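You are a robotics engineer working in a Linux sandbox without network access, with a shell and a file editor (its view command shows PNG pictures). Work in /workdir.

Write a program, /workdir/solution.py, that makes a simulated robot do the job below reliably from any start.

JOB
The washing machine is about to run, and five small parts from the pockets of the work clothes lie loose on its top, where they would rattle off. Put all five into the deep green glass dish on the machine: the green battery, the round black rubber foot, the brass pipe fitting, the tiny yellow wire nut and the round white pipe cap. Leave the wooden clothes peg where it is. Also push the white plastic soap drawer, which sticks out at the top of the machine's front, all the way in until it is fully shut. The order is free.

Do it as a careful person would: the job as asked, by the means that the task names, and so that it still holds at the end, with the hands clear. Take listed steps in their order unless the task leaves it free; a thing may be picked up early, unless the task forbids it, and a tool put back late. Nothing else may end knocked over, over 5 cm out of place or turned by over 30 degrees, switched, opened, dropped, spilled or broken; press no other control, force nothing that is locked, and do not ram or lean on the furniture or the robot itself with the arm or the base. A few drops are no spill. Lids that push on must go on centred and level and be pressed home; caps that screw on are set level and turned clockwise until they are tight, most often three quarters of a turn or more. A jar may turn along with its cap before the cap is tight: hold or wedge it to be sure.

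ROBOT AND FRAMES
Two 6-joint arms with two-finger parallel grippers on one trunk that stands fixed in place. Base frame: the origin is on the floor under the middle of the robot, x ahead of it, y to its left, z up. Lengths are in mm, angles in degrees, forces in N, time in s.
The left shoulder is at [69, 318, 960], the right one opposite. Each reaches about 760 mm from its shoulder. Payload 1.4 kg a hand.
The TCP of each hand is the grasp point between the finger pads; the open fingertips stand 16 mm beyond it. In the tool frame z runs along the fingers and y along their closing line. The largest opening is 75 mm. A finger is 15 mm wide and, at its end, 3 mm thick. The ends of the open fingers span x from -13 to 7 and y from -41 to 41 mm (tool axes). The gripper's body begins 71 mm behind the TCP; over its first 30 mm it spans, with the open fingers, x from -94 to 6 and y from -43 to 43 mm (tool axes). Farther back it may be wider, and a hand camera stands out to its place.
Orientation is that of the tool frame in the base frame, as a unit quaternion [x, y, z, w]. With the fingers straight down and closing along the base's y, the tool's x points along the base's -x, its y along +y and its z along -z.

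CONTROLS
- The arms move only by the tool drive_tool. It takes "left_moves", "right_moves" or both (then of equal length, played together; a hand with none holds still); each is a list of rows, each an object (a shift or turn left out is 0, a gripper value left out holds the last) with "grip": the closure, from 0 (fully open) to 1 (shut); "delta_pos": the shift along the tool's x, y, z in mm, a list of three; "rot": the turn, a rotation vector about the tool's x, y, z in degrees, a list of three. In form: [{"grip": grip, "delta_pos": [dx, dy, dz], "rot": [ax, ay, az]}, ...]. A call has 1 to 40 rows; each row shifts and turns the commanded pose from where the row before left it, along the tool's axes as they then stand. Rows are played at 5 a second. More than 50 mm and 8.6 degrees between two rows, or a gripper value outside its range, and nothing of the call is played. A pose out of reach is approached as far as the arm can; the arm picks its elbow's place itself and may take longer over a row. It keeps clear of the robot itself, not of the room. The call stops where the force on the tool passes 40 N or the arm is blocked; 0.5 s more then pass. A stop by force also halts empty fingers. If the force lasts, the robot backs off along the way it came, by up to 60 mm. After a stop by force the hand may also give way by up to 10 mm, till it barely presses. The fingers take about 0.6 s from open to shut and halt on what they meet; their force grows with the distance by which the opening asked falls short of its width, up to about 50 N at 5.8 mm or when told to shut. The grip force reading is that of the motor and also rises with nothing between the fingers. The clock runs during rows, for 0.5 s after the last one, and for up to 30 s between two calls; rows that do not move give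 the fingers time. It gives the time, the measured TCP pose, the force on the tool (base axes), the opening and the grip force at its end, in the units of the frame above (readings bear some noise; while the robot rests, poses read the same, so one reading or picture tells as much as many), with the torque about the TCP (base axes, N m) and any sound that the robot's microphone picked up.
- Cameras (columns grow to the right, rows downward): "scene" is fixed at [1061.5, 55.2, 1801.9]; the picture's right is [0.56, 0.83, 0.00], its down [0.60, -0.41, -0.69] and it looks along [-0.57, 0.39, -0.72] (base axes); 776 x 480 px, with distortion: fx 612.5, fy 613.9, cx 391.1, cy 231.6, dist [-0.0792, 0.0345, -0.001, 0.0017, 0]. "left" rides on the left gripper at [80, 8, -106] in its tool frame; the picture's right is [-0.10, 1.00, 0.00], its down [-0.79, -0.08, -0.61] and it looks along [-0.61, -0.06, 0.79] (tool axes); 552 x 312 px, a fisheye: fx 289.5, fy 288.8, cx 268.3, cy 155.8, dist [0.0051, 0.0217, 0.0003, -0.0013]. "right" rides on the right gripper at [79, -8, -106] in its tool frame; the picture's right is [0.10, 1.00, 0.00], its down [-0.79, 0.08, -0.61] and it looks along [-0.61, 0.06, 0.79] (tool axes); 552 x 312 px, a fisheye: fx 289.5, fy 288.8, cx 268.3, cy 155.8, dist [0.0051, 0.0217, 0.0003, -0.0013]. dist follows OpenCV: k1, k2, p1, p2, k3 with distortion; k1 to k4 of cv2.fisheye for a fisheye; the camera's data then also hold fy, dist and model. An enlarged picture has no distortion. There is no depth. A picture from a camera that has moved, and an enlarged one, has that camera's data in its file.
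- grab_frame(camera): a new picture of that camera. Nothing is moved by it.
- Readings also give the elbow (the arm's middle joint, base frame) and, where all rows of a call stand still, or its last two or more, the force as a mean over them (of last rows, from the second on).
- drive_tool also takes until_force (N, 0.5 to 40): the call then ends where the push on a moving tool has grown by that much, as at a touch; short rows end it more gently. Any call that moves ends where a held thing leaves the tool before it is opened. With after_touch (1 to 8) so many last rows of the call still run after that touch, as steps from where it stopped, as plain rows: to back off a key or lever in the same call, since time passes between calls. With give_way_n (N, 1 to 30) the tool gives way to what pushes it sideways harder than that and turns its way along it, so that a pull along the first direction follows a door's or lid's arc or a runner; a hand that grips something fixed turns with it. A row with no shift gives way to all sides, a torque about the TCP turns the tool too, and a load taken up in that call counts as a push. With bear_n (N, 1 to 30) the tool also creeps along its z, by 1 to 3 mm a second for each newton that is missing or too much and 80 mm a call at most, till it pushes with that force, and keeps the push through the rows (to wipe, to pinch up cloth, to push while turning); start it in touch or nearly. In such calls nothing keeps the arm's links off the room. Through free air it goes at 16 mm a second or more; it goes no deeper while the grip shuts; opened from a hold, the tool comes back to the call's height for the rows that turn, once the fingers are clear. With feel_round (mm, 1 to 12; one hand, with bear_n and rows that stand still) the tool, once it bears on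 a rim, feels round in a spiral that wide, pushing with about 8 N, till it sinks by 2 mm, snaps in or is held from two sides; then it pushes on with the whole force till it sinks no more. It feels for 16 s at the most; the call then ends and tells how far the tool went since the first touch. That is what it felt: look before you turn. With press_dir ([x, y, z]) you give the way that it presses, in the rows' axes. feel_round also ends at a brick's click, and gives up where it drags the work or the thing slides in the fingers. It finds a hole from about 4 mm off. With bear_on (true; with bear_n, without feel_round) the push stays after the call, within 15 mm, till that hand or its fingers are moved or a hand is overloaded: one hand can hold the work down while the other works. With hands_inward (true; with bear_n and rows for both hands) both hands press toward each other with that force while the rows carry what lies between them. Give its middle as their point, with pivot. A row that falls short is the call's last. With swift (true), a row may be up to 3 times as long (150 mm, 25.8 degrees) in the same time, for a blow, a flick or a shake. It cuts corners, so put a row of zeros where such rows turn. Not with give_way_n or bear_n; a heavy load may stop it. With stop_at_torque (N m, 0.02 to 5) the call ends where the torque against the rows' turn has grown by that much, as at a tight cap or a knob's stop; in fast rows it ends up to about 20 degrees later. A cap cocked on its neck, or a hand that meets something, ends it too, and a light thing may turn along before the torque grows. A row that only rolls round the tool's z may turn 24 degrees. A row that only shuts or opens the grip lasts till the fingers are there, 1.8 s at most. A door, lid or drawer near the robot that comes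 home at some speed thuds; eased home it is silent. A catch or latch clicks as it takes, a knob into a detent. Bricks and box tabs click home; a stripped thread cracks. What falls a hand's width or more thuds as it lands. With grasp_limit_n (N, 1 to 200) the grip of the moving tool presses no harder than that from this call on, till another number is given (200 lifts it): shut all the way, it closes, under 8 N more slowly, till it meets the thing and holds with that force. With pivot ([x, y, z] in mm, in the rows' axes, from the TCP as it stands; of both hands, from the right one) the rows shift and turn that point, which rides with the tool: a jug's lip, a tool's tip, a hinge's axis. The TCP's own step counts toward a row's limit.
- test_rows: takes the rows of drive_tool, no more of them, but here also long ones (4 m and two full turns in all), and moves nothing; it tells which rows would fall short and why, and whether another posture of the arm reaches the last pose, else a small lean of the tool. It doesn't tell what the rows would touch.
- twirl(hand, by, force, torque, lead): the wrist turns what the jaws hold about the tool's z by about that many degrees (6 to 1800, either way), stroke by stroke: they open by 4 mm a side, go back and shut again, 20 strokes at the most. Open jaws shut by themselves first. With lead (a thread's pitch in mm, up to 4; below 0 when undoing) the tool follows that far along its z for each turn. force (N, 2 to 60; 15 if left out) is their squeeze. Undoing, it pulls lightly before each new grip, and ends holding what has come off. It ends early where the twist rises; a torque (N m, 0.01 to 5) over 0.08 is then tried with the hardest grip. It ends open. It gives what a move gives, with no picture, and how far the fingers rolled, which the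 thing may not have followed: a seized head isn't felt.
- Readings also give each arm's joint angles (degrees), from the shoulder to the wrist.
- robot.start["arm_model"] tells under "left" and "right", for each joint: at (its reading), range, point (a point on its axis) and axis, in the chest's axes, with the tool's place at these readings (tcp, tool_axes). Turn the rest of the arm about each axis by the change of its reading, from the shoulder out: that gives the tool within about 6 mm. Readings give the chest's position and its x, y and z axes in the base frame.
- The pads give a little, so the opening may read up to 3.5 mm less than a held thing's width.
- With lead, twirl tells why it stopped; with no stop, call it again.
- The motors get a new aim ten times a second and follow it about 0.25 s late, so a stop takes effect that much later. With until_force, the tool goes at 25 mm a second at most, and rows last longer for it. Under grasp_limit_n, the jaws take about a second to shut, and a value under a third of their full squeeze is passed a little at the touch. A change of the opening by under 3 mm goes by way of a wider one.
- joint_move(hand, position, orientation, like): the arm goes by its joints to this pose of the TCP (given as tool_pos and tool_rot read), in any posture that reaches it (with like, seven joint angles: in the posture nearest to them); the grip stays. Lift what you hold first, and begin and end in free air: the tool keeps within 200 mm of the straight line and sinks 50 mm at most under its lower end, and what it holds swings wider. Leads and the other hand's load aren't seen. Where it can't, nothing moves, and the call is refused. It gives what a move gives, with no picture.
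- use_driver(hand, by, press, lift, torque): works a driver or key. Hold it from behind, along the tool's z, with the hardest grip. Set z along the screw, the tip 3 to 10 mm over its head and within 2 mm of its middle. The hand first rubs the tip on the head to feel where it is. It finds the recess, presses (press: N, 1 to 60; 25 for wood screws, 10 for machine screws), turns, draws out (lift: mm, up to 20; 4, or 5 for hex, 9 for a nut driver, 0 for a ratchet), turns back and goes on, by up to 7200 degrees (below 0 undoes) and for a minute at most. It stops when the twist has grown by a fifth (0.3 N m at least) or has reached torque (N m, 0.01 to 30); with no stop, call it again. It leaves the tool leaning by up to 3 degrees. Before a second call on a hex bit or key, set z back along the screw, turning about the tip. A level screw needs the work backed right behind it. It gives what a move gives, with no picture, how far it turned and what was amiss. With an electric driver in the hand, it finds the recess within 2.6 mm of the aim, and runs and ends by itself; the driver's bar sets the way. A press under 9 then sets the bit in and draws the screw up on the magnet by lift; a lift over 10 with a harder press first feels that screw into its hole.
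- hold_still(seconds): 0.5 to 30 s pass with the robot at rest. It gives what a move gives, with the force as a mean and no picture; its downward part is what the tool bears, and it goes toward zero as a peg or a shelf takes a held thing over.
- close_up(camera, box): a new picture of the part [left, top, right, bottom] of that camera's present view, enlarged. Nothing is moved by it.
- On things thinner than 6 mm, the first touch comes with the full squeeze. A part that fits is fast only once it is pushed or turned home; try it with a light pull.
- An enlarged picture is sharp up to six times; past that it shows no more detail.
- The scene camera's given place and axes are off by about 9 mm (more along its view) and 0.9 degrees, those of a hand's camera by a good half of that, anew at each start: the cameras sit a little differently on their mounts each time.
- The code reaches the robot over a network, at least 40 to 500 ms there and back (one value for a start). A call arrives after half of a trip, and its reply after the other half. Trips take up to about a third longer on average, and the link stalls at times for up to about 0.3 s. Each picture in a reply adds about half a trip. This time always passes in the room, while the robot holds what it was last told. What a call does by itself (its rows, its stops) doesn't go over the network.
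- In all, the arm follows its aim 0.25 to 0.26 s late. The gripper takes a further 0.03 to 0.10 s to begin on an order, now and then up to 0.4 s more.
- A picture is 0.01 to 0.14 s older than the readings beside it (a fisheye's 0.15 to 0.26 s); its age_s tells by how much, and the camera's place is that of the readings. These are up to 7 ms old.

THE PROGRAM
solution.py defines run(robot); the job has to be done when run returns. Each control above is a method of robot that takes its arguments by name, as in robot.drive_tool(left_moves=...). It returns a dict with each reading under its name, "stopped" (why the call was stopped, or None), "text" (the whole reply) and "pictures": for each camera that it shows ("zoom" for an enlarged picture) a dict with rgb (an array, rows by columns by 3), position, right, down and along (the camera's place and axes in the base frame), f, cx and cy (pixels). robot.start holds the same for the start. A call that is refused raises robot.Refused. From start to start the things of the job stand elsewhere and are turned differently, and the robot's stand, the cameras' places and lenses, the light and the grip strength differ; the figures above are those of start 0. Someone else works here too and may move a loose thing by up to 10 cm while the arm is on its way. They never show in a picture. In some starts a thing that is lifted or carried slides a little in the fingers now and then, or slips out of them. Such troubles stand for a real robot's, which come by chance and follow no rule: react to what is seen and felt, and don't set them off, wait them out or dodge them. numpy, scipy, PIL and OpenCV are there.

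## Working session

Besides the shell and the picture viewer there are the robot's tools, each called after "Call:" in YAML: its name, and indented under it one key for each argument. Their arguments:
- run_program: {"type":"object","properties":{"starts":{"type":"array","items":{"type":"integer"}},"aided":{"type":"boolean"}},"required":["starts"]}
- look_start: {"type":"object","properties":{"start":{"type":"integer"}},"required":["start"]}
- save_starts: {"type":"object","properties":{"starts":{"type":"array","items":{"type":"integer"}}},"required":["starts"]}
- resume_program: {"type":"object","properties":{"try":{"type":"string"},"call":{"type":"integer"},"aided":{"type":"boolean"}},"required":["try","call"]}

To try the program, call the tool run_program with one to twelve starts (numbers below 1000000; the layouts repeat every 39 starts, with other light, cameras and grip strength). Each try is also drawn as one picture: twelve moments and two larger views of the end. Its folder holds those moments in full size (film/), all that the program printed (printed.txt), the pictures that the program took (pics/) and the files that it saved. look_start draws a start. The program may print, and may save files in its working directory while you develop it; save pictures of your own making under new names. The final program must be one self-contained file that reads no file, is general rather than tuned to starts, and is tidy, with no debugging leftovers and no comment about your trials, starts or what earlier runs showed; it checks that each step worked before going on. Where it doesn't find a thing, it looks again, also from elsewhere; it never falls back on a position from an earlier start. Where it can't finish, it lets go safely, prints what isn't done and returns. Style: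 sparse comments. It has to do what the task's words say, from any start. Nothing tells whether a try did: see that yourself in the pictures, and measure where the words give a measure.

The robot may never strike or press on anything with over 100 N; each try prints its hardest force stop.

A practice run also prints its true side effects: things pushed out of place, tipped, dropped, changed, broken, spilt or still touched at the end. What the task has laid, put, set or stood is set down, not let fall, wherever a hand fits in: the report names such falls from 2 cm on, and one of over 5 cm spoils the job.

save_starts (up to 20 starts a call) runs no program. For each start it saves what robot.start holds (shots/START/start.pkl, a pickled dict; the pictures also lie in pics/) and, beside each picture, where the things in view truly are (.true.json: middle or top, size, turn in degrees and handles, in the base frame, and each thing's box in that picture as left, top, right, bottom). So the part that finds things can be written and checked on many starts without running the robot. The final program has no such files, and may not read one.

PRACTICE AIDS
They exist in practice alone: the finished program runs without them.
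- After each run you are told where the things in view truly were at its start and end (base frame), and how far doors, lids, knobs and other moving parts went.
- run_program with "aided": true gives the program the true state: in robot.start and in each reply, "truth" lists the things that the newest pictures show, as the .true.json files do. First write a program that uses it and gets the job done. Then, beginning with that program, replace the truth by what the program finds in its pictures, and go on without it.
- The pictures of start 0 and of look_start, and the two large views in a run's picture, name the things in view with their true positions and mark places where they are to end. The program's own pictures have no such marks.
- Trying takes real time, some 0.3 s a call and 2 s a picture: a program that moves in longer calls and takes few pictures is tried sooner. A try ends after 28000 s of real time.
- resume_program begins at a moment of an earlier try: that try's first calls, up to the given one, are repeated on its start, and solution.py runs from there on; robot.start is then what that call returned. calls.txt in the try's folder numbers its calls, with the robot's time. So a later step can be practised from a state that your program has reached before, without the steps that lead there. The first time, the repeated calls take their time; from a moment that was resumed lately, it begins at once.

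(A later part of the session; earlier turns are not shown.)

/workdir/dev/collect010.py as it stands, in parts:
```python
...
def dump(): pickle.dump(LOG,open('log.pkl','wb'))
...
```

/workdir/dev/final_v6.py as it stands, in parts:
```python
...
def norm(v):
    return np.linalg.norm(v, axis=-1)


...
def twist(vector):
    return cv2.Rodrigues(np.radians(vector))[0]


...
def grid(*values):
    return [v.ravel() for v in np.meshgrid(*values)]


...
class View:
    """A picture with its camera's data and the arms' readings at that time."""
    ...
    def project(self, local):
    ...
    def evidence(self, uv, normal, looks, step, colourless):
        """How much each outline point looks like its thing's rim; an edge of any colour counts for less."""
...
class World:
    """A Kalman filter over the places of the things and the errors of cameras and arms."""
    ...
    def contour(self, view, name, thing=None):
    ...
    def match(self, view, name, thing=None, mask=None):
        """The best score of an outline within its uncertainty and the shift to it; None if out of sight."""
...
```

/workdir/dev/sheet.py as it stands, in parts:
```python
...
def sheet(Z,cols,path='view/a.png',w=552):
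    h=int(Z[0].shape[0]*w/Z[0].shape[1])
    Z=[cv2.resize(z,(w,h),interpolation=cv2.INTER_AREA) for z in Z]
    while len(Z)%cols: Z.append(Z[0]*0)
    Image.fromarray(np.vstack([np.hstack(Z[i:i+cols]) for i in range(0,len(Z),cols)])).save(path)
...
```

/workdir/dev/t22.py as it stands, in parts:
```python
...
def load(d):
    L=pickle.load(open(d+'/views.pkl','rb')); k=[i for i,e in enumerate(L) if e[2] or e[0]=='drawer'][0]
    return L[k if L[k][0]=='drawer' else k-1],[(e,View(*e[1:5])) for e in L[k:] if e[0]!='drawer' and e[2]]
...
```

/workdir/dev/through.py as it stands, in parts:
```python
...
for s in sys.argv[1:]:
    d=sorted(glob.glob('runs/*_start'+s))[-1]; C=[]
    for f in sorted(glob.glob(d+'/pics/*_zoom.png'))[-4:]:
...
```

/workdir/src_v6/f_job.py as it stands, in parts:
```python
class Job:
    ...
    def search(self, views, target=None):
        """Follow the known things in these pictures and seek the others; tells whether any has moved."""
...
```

View /workdir/runs/034_start1618/film.png

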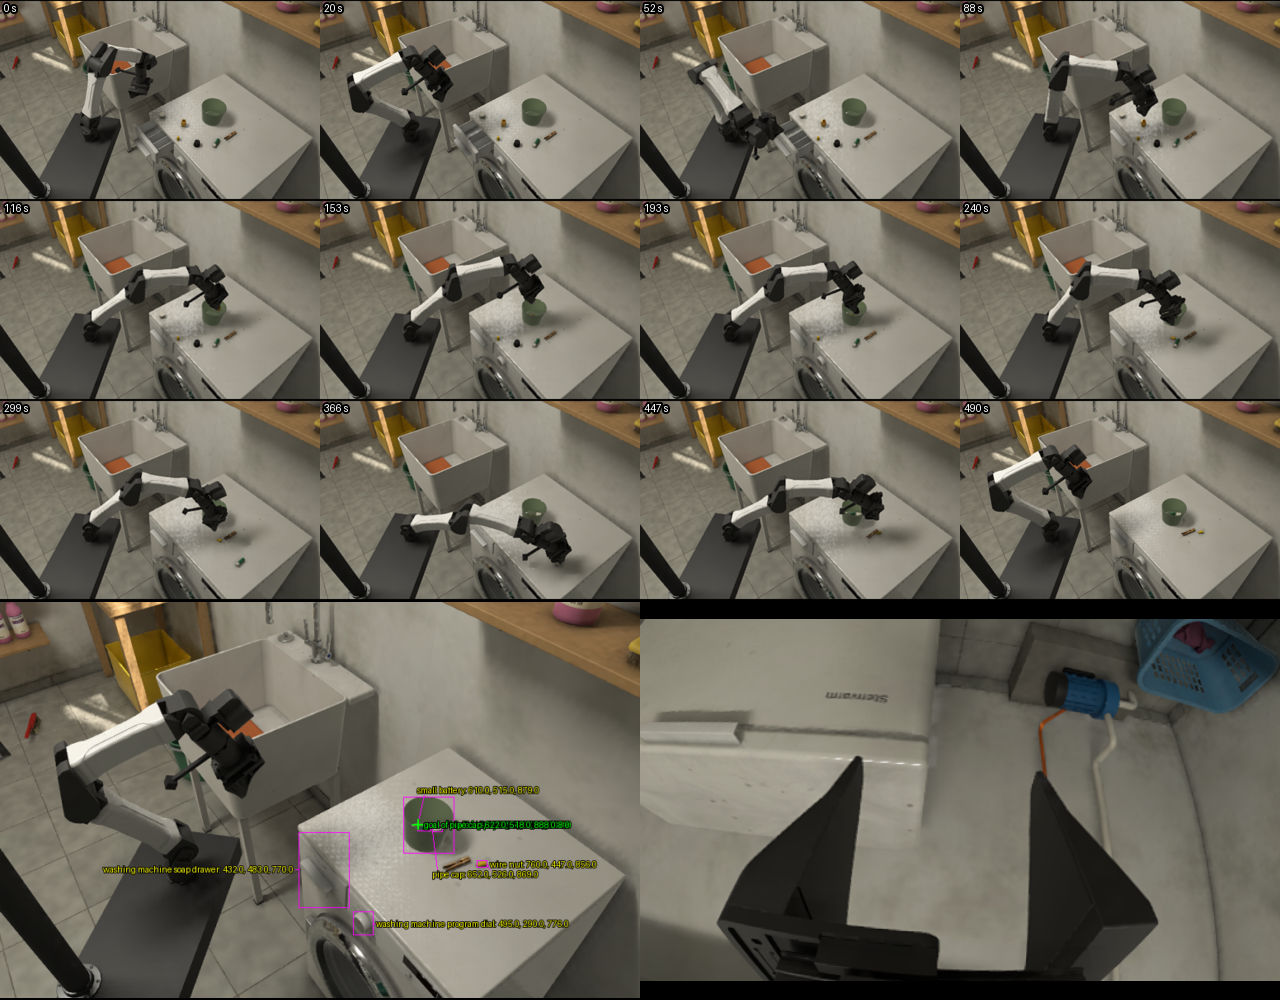

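```bash
cd /workdir && cat > dev/pics.py <<'E'
import sys,cv2,glob
sys.path.insert(0,'dev'); from sheet import sheet
d=sorted(glob.glob('runs/*_start'+sys.argv[3]))[-1] if '_' not in sys.argv[3] else 'runs/'+sys.argv[3]
Z=[]
for n in sys.argv[4:]:
    z=cv2.imread(glob.glob('%s/pics/%03d_*.png'%(d,int(n)))[0])[...,::-1]
    z=cv2.copyMakeBorder(z,0,max(0,int(z.shape[1]*0.565)-z.shape[0]),0,max(0,int(z.shape[0]/0.565)-z.shape[1]),0); cv2.putText(z,n,(5,25),0,0.8,(255,0,0),2); Z.append(z)
sheet(Z,int(sys.argv[1]),w=int(sys.argv[2]))
E
python dev/pics.py 3 500 1618 136 138 154 157 159 180 185 204 206 221 255 287; python dev/build.py
```

```text
1395 lines
unused [] []
```

View /workdir/view/a.png

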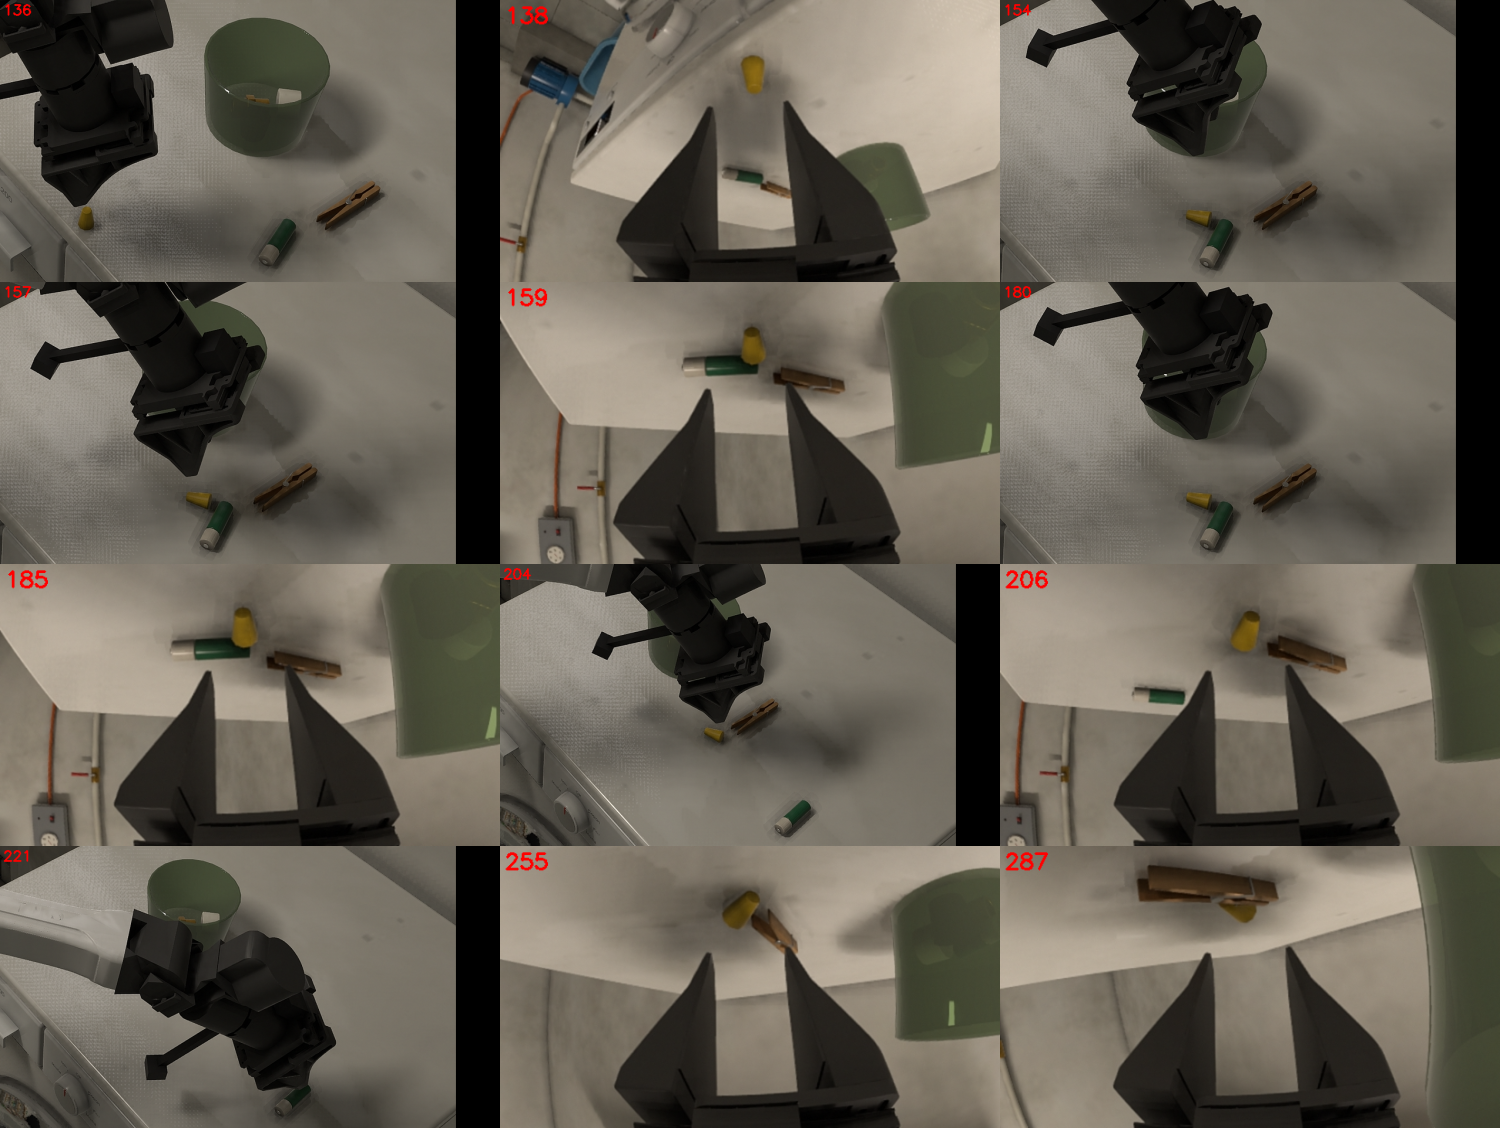

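Call:
run_program:
  starts: [1618,1374]

```text
start 1618: the program ran to its end; ended at 371 s after 209 calls; force stops 0; side effects: none; picture: runs/035_start1618/film.png
truly, at the start (base frame, mm): small battery middle [646.0, 364.0, 857.0], turned -115.0 degrees; glass dish middle [622.0, 518.0, 893.0], turned 106.0 degrees; chair foot middle [558.0, 344.0, 863.0], turned -129.0 degrees; brass nipple middle [484.0, 449.0, 868.0], turned 20.0 degrees; wire nut middle [470.0, 361.0, 861.0], turned 141.0 degrees; pipe cap middle [371.0, 489.0, 861.0], turned 10.0 degrees; washing machine soap drawer middle [362.0, 412.0, 770.0], slid to 100.0 (shut 0.0, open 200.0)
truly, at the end (base frame, mm): glass dish middle [622.0, 518.0, 893.0], turned 106.0 degrees; chair foot middle [643.0, 539.0, 867.0], turned 60.0 degrees; brass nipple middle [649.0, 508.0, 872.0], turned -3.0 degrees; wire nut middle [613.0, 523.0, 887.0], turned -67.0 degrees; pipe cap middle [614.0, 521.0, 865.0], turned -6.0 degrees; washing machine soap drawer middle [432.0, 483.0, 770.0], slid to -0.0 (shut 0.0, open 200.0); washing machine program dial middle [495.0, 290.0, 776.0], turned to -0.0 degrees (shut 0.0, open 315.0)
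truly, parts that move: washing machine soap drawer slides from 0 (shut) to 200 (open) mm: 100 at the start, -0 to 100 on the way, -0 at the end; washing machine program dial turns from 0 (shut) to 315 (open) degrees: -0 at the start, -0 to -0 on the way, -0 at the end; washing machine power button slides from 0 (shut) to 2 (open) mm: -0 at the start, -0 to -0 on the way, -0 at the end; washing machine start button slides from 0 (shut) to 2 (open) mm: -0 at the start, -0 to -0 on the way, -0 at the end; washing machine door turns from 0 (shut) to 130 (open) degrees: 0 at the start, 0 to 0 on the way, 0 at the end; washing machine drum turns from 0 (shut) to 120 (open) degrees: 0 at the start, 0 to 0 on the way, 0 at the end
the left arm stopped short: stopped in row 7 (left hand): the held thing left the tool; the commanded pose is now the measured one
the fingers missed the wire nut
All five parts are in the dish and the soap drawer is shut.

start 1374: the program ran to its end; ended at 268 s after 161 calls; force stops 0; side effects: none; picture: runs/035_start1374/film.png
truly, at the start (base frame, mm): small battery middle [706.0, 281.0, 857.0], turned -130.0 degrees; glass dish middle [622.0, 617.0, 893.0], turned 117.0 degrees; chair foot middle [639.0, 354.0, 863.0], turned 95.0 degrees; brass nipple middle [483.0, 378.0, 868.0], turned -156.0 degrees; wire nut middle [393.0, 468.0, 861.0], turned 157.0 degrees; pipe cap middle [467.0, 641.0, 861.0], turned 41.0 degrees; washing machine soap drawer middle [326.0, 447.0, 770.0], slid to 100.0 (shut 0.0, open 200.0); washing machine program dial middle [460.0, 326.0, 776.0], turned to -0.0 degrees (shut 0.0, open 315.0); washing machine power button middle [575.0, 222.0, 760.0], slid to -0.0 (shut 0.0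, open 2.0); washing machine start button middle [650.0, 148.0, 760.0], slid to -0.0 (shut 0.0, open 2.0); clothes peg middle [771.0, 489.0, 855.0], turned 45.0 degrees; washing machine door middle [471.0, 326.0, 442.0], turned to 0.0 degrees (shut 0.0, open 130.0)
truly, at the end (base frame, mm): small battery middle [609.0, 611.0, 861.0], turned 177.0 degrees; glass dish middle [622.0, 617.0, 893.0], turned 117.0 degrees; chair foot middle [651.0, 609.0, 867.0], turned 73.0 degrees; brass nipple middle [631.0, 634.0, 863.0], turned -68.0 degrees; pipe cap middle [619.0, 587.0, 869.0], turned 87.0 degrees; washing machine soap drawer middle [397.0, 518.0, 770.0], slid to -0.0 (shut 0.0, open 200.0); washing machine program dial middle [460.0, 326.0, 776.0], turned to -0.0 degrees (shut 0.0, open 315.0)
truly, parts that move: washing machine soap drawer slides from 0 (shut) to 200 (open) mm: 100 at the start, -0 to 100 on the way, -0 at the end; washing machine program dial turns from 0 (shut) to 315 (open) degrees: -0 at the start, -0 to -0 on the way, -0 at the end; washing machine power button slides from 0 (shut) to 2 (open) mm: -0 at the start, -0 to -0 on the way, -0 at the end; washing machine start button slides from 0 (shut) to 2 (open) mm: -0 at the start, -0 to -0 on the way, -0 at the end; washing machine door turns from 0 (shut) to 130 (open) degrees: 0 at the start, 0 to 0 on the way, 0 at the end
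All five parts are in the dish and the soap drawer is shut.
```

```bash
cd /workdir && awk '/PLAN nut/{p=1} p' runs/035_start1618/dbg.txt | sed -E 's/ mount.*//' | grep -v 'look.*None' | tr -s ' ' | cut -c1-130 | head -90
```

```text
PLAN nut left cost 0.0 tilt 22 lean 0 [465.9 354.8 871.5] q [ 8. 24. 101. 33. -0. -0.] gap 37.6
 mv l 80.6 [358.6 348. 936.6] err [-3.3 0.5 -4.3] F [ 1.3 -0.2 -1.9] g 37.1 
 mv l 86.5 [458.1 347.7 924.4] err [-3.2 -2. 0.9] F [-6.5 -1.5 -2.8] g 37.1 
 look 8 left ['dish', 'fitting', 'nut', 'foot', 'battery', 'peg'] slack [ 0. -0.1 -0.2 2.6 -3.2 -1.1]
 mv l 88.7 [457. 354.2 927.3] err [-1.9 -2.1 1.2] F [-2.8 -0.8 -0.2] g 37.1 
 look 10 left ['dish', 'fitting', 'nut', 'foot', 'battery', 'peg'] slack [ 0.1 -0.1 -0.2 1.7 -2.6 -1.1]
 mv l 91.2 [458.7 356.6 911. ] err [-0.2 -1.3 5.5] F [-0.8 -0.3 1.9] g 37.1 
 miss [ 0.1 1.2 -5.5] bias [0. 0. 0.]
 look 12 left ['dish', 'fitting', 'nut', 'foot', 'battery', 'peg'] slack [ 0.1 -0.1 -0.2 1.5 -2.1 -1. ]
 mv l 93.5 [459.9 358.2 885.8] err [0.5 0.1 4.4] F [ 0.5 -0.7 1.4] g 37.1 
 miss [-0.6 -0.1 -4.4] bias [0. 0. 0.]
 mv l 94.6 [459.1 357.7 883.2] err [-0. -0.3 4. ] F [ 0.4 -0.9 0.4] g 37.1 
 miss [ 0.3 0.4 -1.8] bias [-0.3 -0.1 -2.2]
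 mv l 97.7 [459.3 357.6 882.9] err [ 0.2 -0.4 3.7] F [-0.6 0.2 1.6] g 8.7 
 gap 8.7
 mv l 99.6 [455.9 356.8 923.5] err [ -1.8 -0.5 -19.5] F [-1.3 -0.2 0.9] g 0.0 stopped in row 7 (left hand): the held thing left th
!! the left arm stopped short: stopped in row 7 (left hand): the held thing left the tool; the commanded pose is now the measured 
 mv l 103.1 [454.2 356.6 935.2] err [-1.2 -0.1 -7.7] F [ 0. -0.4 -2. ] g 0.0 
 mv l 108.4 [ 197.2 413.8 1061.5] err [2.5 0.8 1.7] F [ 1.3 -0.6 1.8] g 0.0 
 FOUND [('nut', 'L', [662.0, 391.0, 206.0])] LOST set()
PLAN cap left cost 0.0 tilt 22 lean 0 [368. 482.6 871.5] q [ 31. 13. 116. 29. 0. 0.] gap 51.6
 mv l 114.4 [ 195.7 414.3 1061.3] err [1. 1.3 1.5] F [-0.2 1.5 1.4] g 51.8 
 mv l 119.0 [357.9 484.3 924.1] err [-3.8 -1. -1.7] F [-2.7 -1.1 -1. ] g 51.8 
 look 17 left ['fitting', 'nut', 'foot', 'battery', 'cap'] slack [ 0. -0. 0.2 -1.3 0.3 -2.5]
 mv l 121.1 [362.5 482.5 926.7] err [-2.7 -0.2 -1.2] F [-2.9 -1.4 -1.2] g 51.8 
 look 19 left ['fitting', 'nut', 'foot', 'battery', 'cap'] slack [-0.1 -0. 0.1 -0.9 0.2 -2.1]
 mv l 123.7 [366.5 485.5 909.9] err [1.5 1.6 3.2] F [-1.8 0.2 1.6] g 51.8 
 miss [-1.5 -1.6 -3.2] bias [0. 0. 0.]
 look 21 left ['fitting', 'nut', 'foot', 'battery', 'cap'] slack [ 0. -0. 0.1 -0.2 -0.2 -1.6]
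 mv l 126.0 [366. 485.8 885. ] err [1.1 1. 2.6] F [ 0.4 -0.1 1.8] g 51.8 
 miss [-1.1 -1. -2.6] bias [0. 0. 0.]
 mv l 129.2 [365.8 485.7 883.2] err [0.9 0.9 0.8] F [-5. -4.2 -0.2] g 28.5 
 gap 28.5
 mv l 131.3 [363.6 483.7 936.8] err [-0.9 -1.1 -7.4] F [-0.2 0. -1.7] g 28.5 
PLAN release left cost 63.0 tilt 40 lean 0 [631.5 518. 917. ] q [21. 56. 42. 41. -0. -0.] gap 39.5
 mv l 139.2 [ 610.3 518. 1011.1] err [-1.1 2. 2.1] F [-7. -2.3 -2.6] g 28.5 
 look 22 left ['dish', 'peg'] slack [-0.1 0.2 0.1 -0. 1.2 1.3]
 mv l 142.0 [614.2 515.4 984.4] err [-0.6 0.1 -0.6] F [-6.2 -2.1 -1.8] g 28.5 
 look 24 left ['dish', 'nut', 'peg'] slack [-0.2 0.2 0. 0.4 0.6 0.7]
 mv l 144.8 [622.8 520.7 944.5] err [-0.8 0.9 -2.6] F [-4.4 -2.3 -1. ] g 28.5 
 miss [ 0.9 -0.9 2.6] bias [0. 0. 0.]
 mv l 146.2 [622.5 519.8 922.2] err [ -1.5 -0.1 -10. ] F [-4. -1.7 -1. ] g 28.5 
 miss [1.7 0.2 9.9] bias [0. 0. 0.]
 mv l 147.2 [624.6 520.7 930.8] err [-0.1 0.7 -6.3] F [-3.5 -1.7 -2.7] g 28.5 
 miss [-0.6 -0.8 1.3] bias [0.9 0.1 4.9]
 mv l 148.8 [624.6 521.1 931.1] err [-0.1 1.1 -6. ] F [4.6 2.8 0.6] g 39.3 
 mv l 150.7 [611.5 515.5 984.1] err [ 0.5 0.3 -3. ] F [-6.4 -2.9 -3.2] g 39.3 
PLAN foot left cost 0.0 tilt 22 lean 0 [552.3 340.5 871.5] q [ 5. 42. 72. 44. 0. 0.] gap 51.6
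 mv l 153.1 [606.7 513.1 990.8] err [ 2.8 1. -2.1] F [4. 1. 1.6] g 39.3 
 mv l 154.5 [605. 512.5 990.5] err [ 1.1 0.4 -2.4] F [-1.8 -1.7 -1.5] g 51.5 
 mv l 158.5 [546.6 340.1 975.9] err [-0.6 0.5 -7.9] F [-2.5 -0.2 -2. ] g 51.5 
 look 26 left ['dish', 'nut', 'foot', 'battery', 'peg'] slack [ 0.1 -0. 0.1 1.1 -0.1 -0.2]
 mv l 161.2 [545.1 340.8 932.3] err [-0.4 0.8 4.7] F [-4.9 -0.2 -1. ] g 51.5 
 look 28 left ['dish', 'fitting', 'foot', 'battery'] slack [-0.1 -0.1 -0.2 1.1 -0.8 0.3]
 mv l 163.6 [547.2 341.2 911. ] err [ 1.1 -0. 4.9] F [5.1 0.7 2.6] g 51.5 
 miss [-1.3 0. -4.9] bias [0. 0. 0.]
 look 30 left ['dish', 'fitting', 'foot', 'battery'] slack [-0.2 -0. -0.3 1.4 -1.6 1.2]
 mv l 165.8 [546.8 342.7 886.8] err [0.3 0.5 5.9] F [-1.4 -0.2 1.7] g 51.5 
 miss [-0.5 -0.5 -5.8] bias [0. 0. 0.]
 mv l 166.9 [547.2 342.4 885.1] err [0.9 0.5 7.1] F [-0.3 -0.5 2.4] g 51.5 
 miss [-0.8 -0.2 -4.1] bias [-0.2 -0.3 -2.9]
 mv l 168.0 [546.9 342.5 881. ] err [1. 0.7 5. ] F [ 0.3 -0.4 1. ] g 51.5 
 miss [-0.4 -0.3 -0. ] bias [-0.7 -0.4 -4.9]
 mv l 171.1 [547.3 343.3 880.3] err [1.4 1.5 4.3] F [1.5 0.2 1.2] g 24.8 
 gap 24.8
 mv l 173.2 [545.1 341.4 931.2] err [ 0.1 -1.3 -11.4] F [-0.4 -0.2 -2.5] g 24.8 
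PLAN release left cost 65.2 tilt 36 lean 0 [616.4 512.2 920. ] q [21. 56. 39. 48. 0. 0.] gap 35.8
 mv l 178.0 [ 595.4 509.7 1000.9] err [ 0.2 -1.3 0.6] F [-7.4 -3.6 -3.5] g 24.8 
 look 31 left ['dish', 'nut', 'peg'] slack [-0.1 0.2 -0.1 0.6 -1.8 0.4]
 mv l 180.2 [598.3 511.1 983.5] err [ 1.6 -0.9 2.1] F [-6.9 -3.3 -1.9] g 24.8 
 look 33 left ['dish', 'nut', 'battery', 'peg'] slack [-0.1 0.2 -0.1 0.4 -1.6 0.4]
 mv l 183.1 [607.1 515. 950.3] err [-0.9 -1.6 0.4] F [7.3 1.8 1.9] g 24.8 
 miss [ 0.9 1.5 -0.5] bias [0. 0. 0.]
 mv l 184.9 [605.7 514.3 922.3] err [ -2.7 -2.5 -12.6] F [2.8 0.4 0.4] g 24.8 
 miss [ 3. 2.5 12.5] bias [0. 0. 0.]
 mv l 186.0 [609.2 516.2 937.5] err [-0.4 -1.7 -3.7] F [-3.5 -1.6 -1.4] g 24.8 
 miss [-0.9 0.5 -2.6] bias [1.5 1.2 6.2]
 mv l 187.5 [609.4 515.7 937.6] err [-0.2 -2.2 -3.6] F [-2.6 -1.8 -0.6] g 36.2 
 mv l 189.4 [594.6 508.9 980.4] err [ 1.6 -0.7 -7.1] F [ 2.1 0.5 -0.6] g 36.2 
PLAN fitting left cost 0.0 tilt 22 lean 0 [479.6 443.8 871.5] q [19. 31. 91. 37. 0. -0.] gap 51.0
 mv l 191.5 [584.8 505.2 980.6] err [ 0.3 -0.2 -12.9] F [9.3 3.7 1.7] g 36.2 
 mv l 193.0 [584.3 504. 982.6] err [ -0.2 -1.4 -10.9] F [6.1 4.2 2.2] g 51.0 
 mv l 198.4 [474. 449.2 977.1] err [-0.3 2.6 -5.6] F [6.3 2. 1.1] g 51.0 
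 look 35 left ['dish', 'fitting', 'nut', 'battery', 'peg'] slack [-0.1 0.1 0.2 -0.3 1. -1.1]
 mv l 201.1 [473.2 445. 934.6] err [-1.3 1.1 1.6] F [-2.2 -0.7 -0.7] g 51.0 
 look 37 left ['dish', 'fitting', 'battery'] slack [ 0. 0.1 -0.1 -0.1 0.2 -0.3]
 mv l 203.8 [475.8 445.3 909. ] err [0.7 0.5 2.8] F [-1.1 -0.2 0.2] g 51.0 
 miss [-0.7 -0.5 -2.8] bias [0. 0. 0.]
 look 39 left ['dish', 'fitting', 'battery'] slack [ 0.1 0.1 -0.2 0.3 -0.2 -0.1]
 mv l 206.0 [475.9 445.2 885.9] err [ 0.5 -0.1 4. ] F [-1.1 -0.5 1. ] g 51.0 
```

```bash
cd /workdir
awk '/PLAN nut/{p++} p>=2' runs/035_start1618/dbg.txt | sed -E 's/ mount.*//' | grep -v 'look' | tr -s ' ' | cut -c1-110 | head -32
echo; echo "gaps per part"; python - <<'E'
import glob,re,collections
G=collections.defaultdict(list)
for f in sorted(glob.glob('runs/*/dbg.txt')):
    cur=None; ly=set()
    for l in open(f):
        if l.startswith('  FOUND'):
            for n,L in re.findall(r"\('(\w+)', '(L?)'",l): (ly.add if L else ly.discard)(n)
        m=re.match(r'PLAN (\w+) \w+ cost \S+ tilt (\S+)',l)
        if m: cur=m.group(1)+'L'*(m.group(1) in ly); t=m.group(2)
        m=re.match(r'\s+gap ([\d.]+)',l)
        if m and cur: G[cur].append((float(m.group(1)),t))
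for k,v in G.items():
    v.sort(); print(k,len(v),' '.join('%s/%s'%a for a in v) if 'nut' in k else [v[i][0] for i in (0,min(1,len(v)-1),min(2,len(v)-1),len(v)//2,-1)])
E
grep -n -B3 -A2 -i "stop" runs/034_start1374/calls.txt | head; head -3 runs/034_start1374/calls.txt; ls runs/034_start1374/pics | grep png | tr '\n' ' ' | sed 's/.png//g; s/_zoom/z/g; s/_left/l/g'
```

```text
PLAN nut left cost 0.5 tilt 38 lean 0 [655. 387.8 867.9] q [ 6. 57. 51. 35. -11. -15.] gap 37.6
 mv l 277.1 [587.4 509.7 991.5] err [-0.4 -0.8 1.7] F [2.3 0.2 1.3] g 37.1 
 mv l 279.8 [651.2 393.6 976.7] err [-0.2 0.1 -7.7] F [5.7 1.3 2.6] g 37.1 
 mv l 282.5 [651.6 393.2 926.6] err [0.9 2.1 3.4] F [2.6 0.2 1.7] g 37.1 
 mv l 284.9 [650.4 389.4 903. ] err [-0.6 -0.3 0.6] F [-4.3 0.8 0. ] g 37.1 
 miss [ 0.6 0.3 -0.6] bias [0. 0. 0.]
 mv l 287.1 [651.2 389.5 882.8] err [0.4 0.3 4.7] F [0. 1.1 1.6] g 37.1 
 miss [-0.5 -0.3 -4.7] bias [0. 0. 0.]
 mv l 288.2 [651.4 389.5 881.3] err [0.7 0.5 5.5] F [-1.5 -0.3 1.5] g 37.1 
 miss [-0.6 -0.3 -3.2] bias [-0.2 -0.2 -2.3]
 mv l 289.3 [651.4 389.3 878.8] err [1. 0.5 4.6] F [1. 0.2 1.2] g 37.1 
 miss [-0.6 -0.1 -0.7] bias [-0.5 -0.3 -3.9]
 mv l 292.6 [651.9 389.6 878.5] err [1.5 0.8 4.3] F [0.2 0. 1.8] g 0.0 
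 gap 0.0
 mv l 294.3 [652. 389.8 878.2] err [1.6 1. 4. ] F [-0.1 0.5 1. ] g 37.8 
!! the fingers missed the wire nut
 mv l 296.4 [650.2 389. 938.6] err [-0.1 -0.3 -4.7] F [-3.8 0. -2.2] g 37.8 
 mv l 304.7 [ 198.4 414.6 1061.1] err [3.7 1.6 1.3] F [1.4 0.3 1.9] g 37.8 
 FOUND [('nut', 'L', [591.0, 410.0, 343.0])] LOST {'nut'}
 mv l 312.1 [ 198.1 414.8 1060.8] err [3.4 1.8 1. ] F [ 1.3 -0.8 1.1] g 75.1 
 mv l 317.6 [497.1 428.4 978.5] err [-4.9 1. -1.5] F [-3.7 -1. -1.5] g 75.1 
PLAN nut left cost 3.5 tilt 52 lean 0 [582.5 410.3 866.4] q [ 12. 32. 104. -8. 0. 0.] gap 37.6
 mv l 323.7 [499.2 428.1 979.7] err [-2.8 0.7 -0.3] F [0. 0.3 0.5] g 39.0 
 mv l 327.2 [580.3 413.8 991.4] err [-0.1 1.9 5. ] F [0. 0.5 1.7] g 37.5 
 mv l 330.0 [585.9 415.4 924.3] err [-0.6 1.4 4.8] F [0.4 0.2 1.1] g 37.5 
 mv l 332.5 [587.1 416.8 904.6] err [1.1 0.1 6.4] F [-0.4 -1.4 0.3] g 37.5 
 miss [-1.1 -0.1 -6.5] bias [0. 0. 0.]
 mv l 334.7 [587.3 417.6 879. ] err [ 1.1 -1. 5.3] F [ 0.5 -1.6 2.4] g 37.5 
 miss [-1.1 1. -5.3] bias [0. 0. 0.]
 mv l 335.8 [586.8 418.6 876.5] err [ 1.2 -0.6 5.5] F [1.1 1.4 3.3] g 37.5 
 miss [-0.6 0. -2.8] bias [-0.6 0.5 -2.7]
 mv l 338.9 [586.3 418.9 875.3] err [ 0.7 -0.3 4.3] F [-1. -1.4 1.4] g 10.0 

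gaps per part
foot 58 [24.8, 25.6, 26.4, 27.9, 28.6]
nut 55 8.4/54 8.7/22 9.0/56 9.4/56 10.5/22 10.8/52 11.1/52 11.1/52 11.2/44 11.3/54 11.6/50 12.1/42 12.3/50 12.4/54 12.4/60 12.5/22 12.5/22 12.6/52 12.6/58 12.8/42 12.9/30 12.9/52 13.0/22 13.0/22 13.0/30 13.0/42 13.1/22 13.1/22 13.1/22 13.1/42 13.1/44 13.1/48 13.1/52 13.3/14 13.3/22 13.3/22 13.3/30 13.3/54 13.4/22 13.4/22 13.5/22 13.5/22 13.5/46 13.6/46 13.9/22 13.9/22 13.9/22 13.9/22 14.0/22 14.0/22 14.0/38 14.0/58 14.1/22 14.1/48 14.3/30
fitting 57 [17.6, 17.7, 17.7, 18.1, 20.4]
cap 63 [0.0, 0.0, 0.0, 28.8, 31.0]
batteryL 56 [13.0, 13.0, 13.0, 13.3, 49.9]
fittingL 1 [20.1, 20.1, 20.1, 20.1, 20.1]
nutL 5 0.0/38 10.0/52 13.2/22 13.8/52 14.1/48
footL 1 [28.3, 28.3, 28.3, 28.3, 28.3]
capL 1 [0.7, 0.7, 0.7, 0.7, 0.7]
1 2.8 s drive_tool
2 8.7 s drive_tool
3 10.5 s drive_tool
000l 000_right 000_scene 007_scene 008z 009z 010z 011z 012_scene 013z 017z 018l 024l 042z 043z 044z 045z 046_scene 050l 070l 071z 073l 074z 076l 084l 085z 087l 088z 098l 099z 101l 102z 105l 113l 114z 116l 117z 127l 128z 130l 131z 135l 142l 143z 145l 146z 157l 158z 160l 161z 166l 172l 173z 175l 176z 184l 185z 187l 188z 191l 199l 200z 202l 203z 213z 214z 215z 216z 217_scene 
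```

```bash
cd /workdir && grep -E "look (5|6|7|8|10|12|21|30) left" runs/035_start1618/dbg.txt | sed -E 's/\[.*\] +slack/slack/'; python - <<'E'
import glob,re
rows=[]
for f in sorted(glob.glob('runs/*/dbg.txt')):
    cur=None; g={}; mount=None
    for l in open(f):
        m=re.match(r'PLAN (\w+) (\w+) cost \S+ tilt (\S+)',l)
        if m: cur=m.group(1); side=m.group(2)[0]; t=m.group(3)
        m=re.search(r'mount \[(.*)\]',l)
        if m: mount=' '.join(m.group(1).split())
        m=re.search(r'miss \[(.*?)\]',l)
        if m: miss=m.group(1).split()[-1]
        m=re.match(r'\s+gap ([\d.]+)',l)
        if m and cur: g.setdefault(cur,(float(m.group(1)),side,t,mount,miss))
    if 'nut' in g: rows.append((g['nut'],g.get('foot',())[:3],f[5:-8]))
rows.sort(key=lambda r:r[0][0])
for r in rows[:13]+rows[-6:]: print(*r[0],'| foot',*r[1],'|',r[2])
E
python - <<'E'
import cv2,sys
sys.path.insert(0,'/workdir/dev'); from sheet import sheet
sheet([cv2.imread('/workdir/runs/035_start1618/v%03d.jpg'%n)[40:440,330:800,::-1] for n in (12,21,30)],3,w=470)
E
```

```text
  look 6 left slack [ 0.3  0.3 -0.2  1.  -0.2  0. ] mount [-2.7 -7.2 -4.2]
  look 7 left slack [0.3 0.2 0.6 0.6 2.3 1.3] mount [-2.  -7.4 -3.3]
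  look 8 left slack [ 0.  -0.1 -0.2  2.6 -3.2 -1.1] mount [-2.1 -7.5 -3. ]
  look 10 left slack [ 0.1 -0.1 -0.2  1.7 -2.6 -1.1] mount [-2.  -7.6 -3. ]
  look 12 left slack [ 0.1 -0.1 -0.2  1.5 -2.1 -1. ] mount [-1.9 -7.6 -2.9]
  look 21 left slack [ 0.  -0.   0.1 -0.2 -0.2 -1.6] mount [-1.7 -6.9 -3.1]
  look 30 left slack [-0.2 -0.  -0.3  1.4 -1.6  1.2] mount [-1.8 -6.5 -3.4]
8.4 r 54 -4.8 1.1 2.1 -8.2 | foot 27.9 r 22 | 015_start41
8.7 l 22 -1.9 -7.6 -2.9 -1.8 | foot 24.8 l 22 | 035_start1618
9.0 r 56 1.4 0.6 -4.4 2.1 | foot 28.2 r 38 | 013_start65
9.4 r 56 -1.6 2. 3.5 -2.4 | foot 28.1 r 38 | 025_start104
10.5 l 22 -1.9 3.8 2.4 -1.2 | foot 25.6 l 22 | 031_start58
10.8 r 52 0.7 -2.1 -0.3 -1.9 | foot 26.4 r 30 | 015_start60
11.1 r 52 -4.5 0.5 2.6 -2.9 | foot 28.0 r 22 | 017_start41
11.1 r 52 -8.8 1.9 11.1 -0.9 | foot 28.6 r 38 | 025_start114
11.2 r 44 6.4 3.5 -6.4 -2. | foot 26.6 r 44 | 012_start14
11.3 r 54 12.8 3.4 -4.3 -2.3 | foot 27.1 r 50 | 019_start71
11.6 r 50 4.9 8. -0.2 -2.5 | foot 28.1 r 38 | 013_start75
12.1 r 42 7.3 -1.2 -3.3 -2.5 | foot 26.5 r 44 | 013_start72
12.3 r 50 -8.5 1.6 11.4 -2.9 | foot 28.1 r 30 | 030_start114
13.9 l 22 5.1 1.5 -6.1 -1.9 | foot 27.1 l 30 | 035_start1374
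14.0 l 22 5.8 1.8 -3.6 -2.9 | foot 27.7 l 38 | 012_start24
14.0 r 58 7.6 -7.6 -1.1 -0.1 | foot 28.2 r 30 | 014_start2032
14.1 r 48 -2.3 -6.1 5. -2.2 | foot 27.0 r 30 | 013_start77
14.1 r 22 5.9 -1.9 -7.3 0.9 | foot 27.2 r 22 | 014_start90029
14.3 r 30 -3.6 0.9 1.5 -1.2 | foot 27.4 r 22 | 025_start59
```

View /workdir/view/a.png

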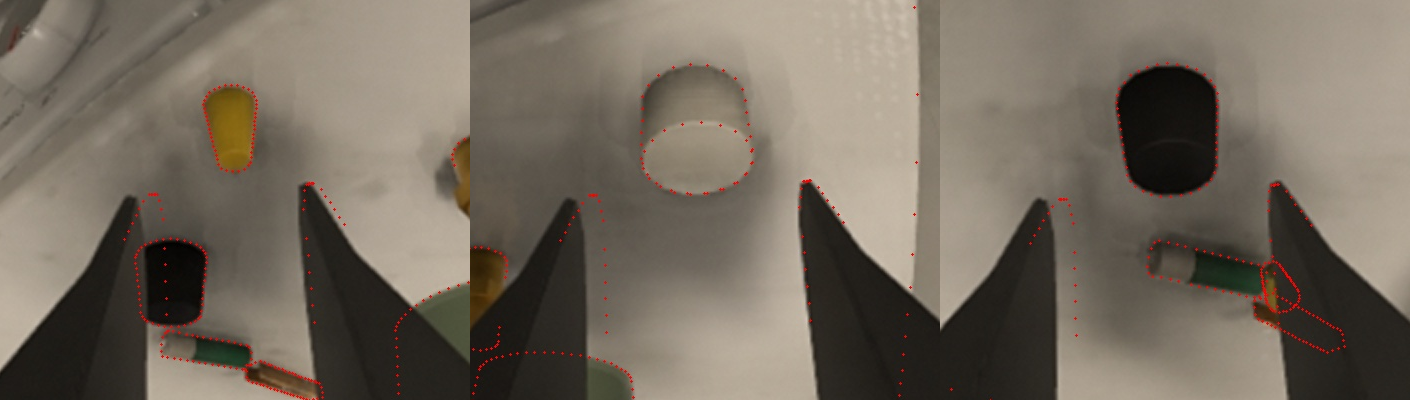

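```bash
cd /workdir && nproc && cat > dev/t30.py <<'E'
import sys,glob,pickle,numpy as np,importlib.util
from multiprocessing import Pool
sp=importlib.util.spec_from_file_location('S','/workdir/dev/final_v6.py'); S=importlib.util.module_from_spec(sp); sp.loader.exec_module(S)
from scipy.optimize import minimize
np.set_printoptions(precision=1,suppress=True)
def job(f):
    try: L=pickle.load(open(f,'rb'))
    except Exception: return []
    out=[]
    for side in S.SHOULDERS:
        R=[r for r in L if r[2]==side and r[4][side]>35]
        W=S.World()
        if len(R)<3 or len(R[-1][5])!=len(W.x): continue
        V=[S.View(r[1],side,r[3],r[4]) for r in R[::max(1,len(R)//4)]]; i=W.at[side,'mount']
        W.x[i]=R[-1][5][i]; old=W.x[i][3:].copy(); A=V[0].mount[1]
        E=[W.contour(v,'fingers') for v in V]
        def score(M):
            s=0
            for v,(p,uv,n,l) in zip(V,E):
                ax=S.twist(W.x[i][:3])@v.mount[1]
                uv=v.project((p-(v.mount[0]+M[:,None]))@ax); s=s+v.evidence(uv,n,l,1.5,0).mean(1)
            return s/len(V)
        G=np.stack(S.grid(np.arange(-14,15,1.),np.arange(-14,15,1.),np.arange(-28,29,2.)),-1)@A.T
        s=score(G); b=G[s.argmax()]
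        G=b+np.stack(S.grid(np.arange(-1.5,1.6,.25),np.arange(-1.5,1.6,.25),np.arange(-5,5.1,.5)),-1)@A.T
        s=score(G); b=G[s>s.max()-.02].mean(0)
        out.append((f[5:-10],side[0],old@A,b@A,score(old[None])[0],s.max()))
    return out
if __name__=='__main__':
    O=sum(Pool(4).map(job,sorted(glob.glob('runs/*/views.pkl'))),[])
    pickle.dump(O,open('dev/mounts.pkl','wb'))
    B=np.array([o[3] for o in O]); print(len(O),'mean',B.mean(0),'sd',B.std(0),'range',B.min(0),B.max(0))
    D=np.array([o[2]-o[3] for o in O]); print('median diff',np.median(D,0),np.median(abs(D),0))
    for o in sorted(O,key=lambda o:-np.linalg.norm(o[2]-o[3]))[:12]: print(*o[:4],'%.2f %.2f'%o[4:])
E
time OMP_NUM_THREADS=1 python dev/t30.py
```

```text
2
29 mean [ 0.1 -1.2  2.8] sd [3.4 3.  6.3] range [ -6.9  -8.5 -10.5] [ 7.1  4.  15.8]
median diff [-0.   0.3 -0.8] [0.1 0.3 0.8]
031_start58 l [3.9 0.1 3. ] [ 5.5 -1.3 12.3] 0.44 0.89
017_start61 r [0.7 0.2 1.8] [ 0.6 -0.7  3.4] 0.78 0.82
018_start69 r [-5.9 -2.7 -7. ] [-5.9 -3.2 -5.4] 0.98 1.00
017_start62 l [-5.6 -4.   4.1] [-5.8 -4.3  5.7] 0.79 0.84
025_start114 r [ 0.7  0.3 14.3] [ 0.7 -0.3 15.8] 0.88 0.92
025_start104 r [ 1.8 -1.   3.9] [ 1.8 -1.4  5.3] 0.96 0.97
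018_start67 r [-2.8  4.4  3.5] [-2.7  4.   4.6] 0.87 0.90
017_start11 r [-2.3 -1.6  8.4] [-2.2 -2.   9.5] 0.85 0.87
019_start70 r [ 2.7 -1.7 -3.2] [ 3.  -2.1 -2.1] 0.85 0.91
031_start200 r [ 3.5  3.1 -2.4] [ 3.5  2.7 -1.5] 0.91 0.92
030_start114 r [ 0.7 -0.3 14.4] [ 1.  -0.5 15.4] 0.87 0.95
025_start110 r [ 0.6 -1.1  3.8] [ 0.6 -1.4  4.7] 0.89 0.90
real	0m31.125s
user	0m47.696s
sys	0m4.350s
```

```bash
cd /workdir && ls -la runs/035_start1618/views.pkl; sed -n 14,36p runs/034_start1374/calls.txt | tr '\n' ';' | sed 's/ s drive_tool//g'; echo; awk '/PLAN push/{p=1} /drawer short/{print; exit} p' runs/035_start1374/dbg.txt | tr -s ' ' | cut -c1-150 | tail -12; python - <<'E'
import glob,re
for f in sorted(glob.glob('runs/0[23]*/dbg.txt')):
    P=[tuple(round(float(v)) for v in l.split()[1:4]) for l in open(f) if l.startswith('  push')]
    if P: print(f[5:-8],P[-4:])
E
grep -n "growth\|mount" src/*.py | cut -c1-160
```

```text
-rw-r--r-- 1 agent agent 69566477 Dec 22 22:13 runs/035_start1618/views.pkl
14 33.7 s grab_frame;15 40.5;16 49.2;17 50.1;18 50.2 s grab_frame;19 51.7;20 55.9;21 59.4;22 60.4;23 61.5;24 62.5;25 63.6;26 64.6;27 65.7;28 66.7;29 67.8;30 71.0;31 77.3;32 77.4 s close_up;33 77.7 s close_up;34 78.0 s close_up;35 78.2 s close_up;36 78.5 s grab_frame;
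 push 15 -14.680872415371399 -0.06347215455657747
 mv l 63.1 [374.5 394. 813.1] err [-3.8 -3.2 -2.9] F [-2.4 -0.7 1.8] g 0.0 
 push 20 -10.037512087897833 -0.9181939415213897
 mv l 64.2 [375.8 395.7 812.4] err [-6. -5.3 -3.8] F [-4. -4. 4.1] g 0.0 heard: click
 push 25 -7.943206220048959 2.5524472064584356
 mv l 65.2 [376. 396.2 810.3] err [-9.2 -8.5 -6. ] F [-8.9 -6.4 6.9] g 0.0 
 push 30 -7.595170680479654 7.705649103485298
 mv l 66.2 [376.5 396.7 808.5] err [-12.2 -11.8 -8. ] F [-12.1 -9.6 8.5] g 0.0 
 push 35 -7.078230584932555 12.231078746929313
 mv l 67.3 [376.5 397.3 806.2] err [-15.7 -14.9 -10.5] F [-13.5 -11.4 10. ] g 0.0 
 push 40 -6.892450103351093 14.49517217505556
drawer short 6.9 True
025_start104 [(30, -4, 3), (35, -3, 7), (40, -3, 10), (45, -3, 12)]
025_start109 [(30, -2, 6), (35, -2, 10), (40, -1, 14), (45, -1, 16)]
025_start110 [(30, -4, 3), (35, -4, 6), (40, -3, 7), (45, -3, 15)]
025_start59 [(25, -5, 2), (30, -4, 6), (35, -4, 11), (40, -3, 16)]
030_start114 [(35, 4, 1), (40, 4, 5), (45, 5, 8), (50, 5, 11)]
031_start111 [(20, -7, 1), (25, -7, 3), (30, -6, 5), (35, -6, 6)]
031_start200 [(25, -5, 4), (30, -5, 6), (35, -5, 8), (40, -4, 11)]
031_start201 [(25, -6, 5), (30, -6, 9), (35, -5, 12), (40, -5, 17)]
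031_start214 [(25, -4, 0), (30, -3, 6), (35, -3, 12), (40, -2, 17)]
031_start55 [(30, -5, 4), (35, -4, 10), (40, -4, 9), (45, -4, 11)]
031_start58 [(35, 4, 4), (40, 4, 7), (45, 5, 11), (50, 5, 15)]
031_start64 [(25, -10, 5), (30, -9, 10), (35, -9, 13), (40, -9, 17)]
035_start1374 [(25, -8, 3), (30, -8, 8), (35, -7, 12), (40, -7, 14)]
035_start1618 [(30, 2, -1), (35, 3, 4), (40, 3, 10), (45, 4, 16)]
src/b_vision.py:40:            self.mount = (self.position - place) @ axes, axes.T @ self.axes
src/c_world.py:5:              "mount": [0.5, 0.5, 0.5, 4.0, 4.0, 4.0], "slack": SLACK}
src/c_world.py:64:        error = self.x[self.at[view.side, "mount"]]
src/c_world.py:65:        return place + axes @ (view.mount[0] + error[3:]), axes @ twist(error[:3]) @ view.mount[1]
src/c_world.py:144:        keys = [(view.side, "mount")] if name == "fingers" else keys + [name]
src/c_world.py:167:        growth = np.arange(-3, 4) if view.side and name == "dish" else [0]
src/c_world.py:168:        shifts = np.vstack([shifts[doubt < 13, None] + 0.03 * g * (uv - uv.mean(0)) for g in growth])
src/c_world.py:169:        doubt, tried = np.concatenate([doubt[doubt < 13] + g**2 for g in growth]), uv + shifts
```

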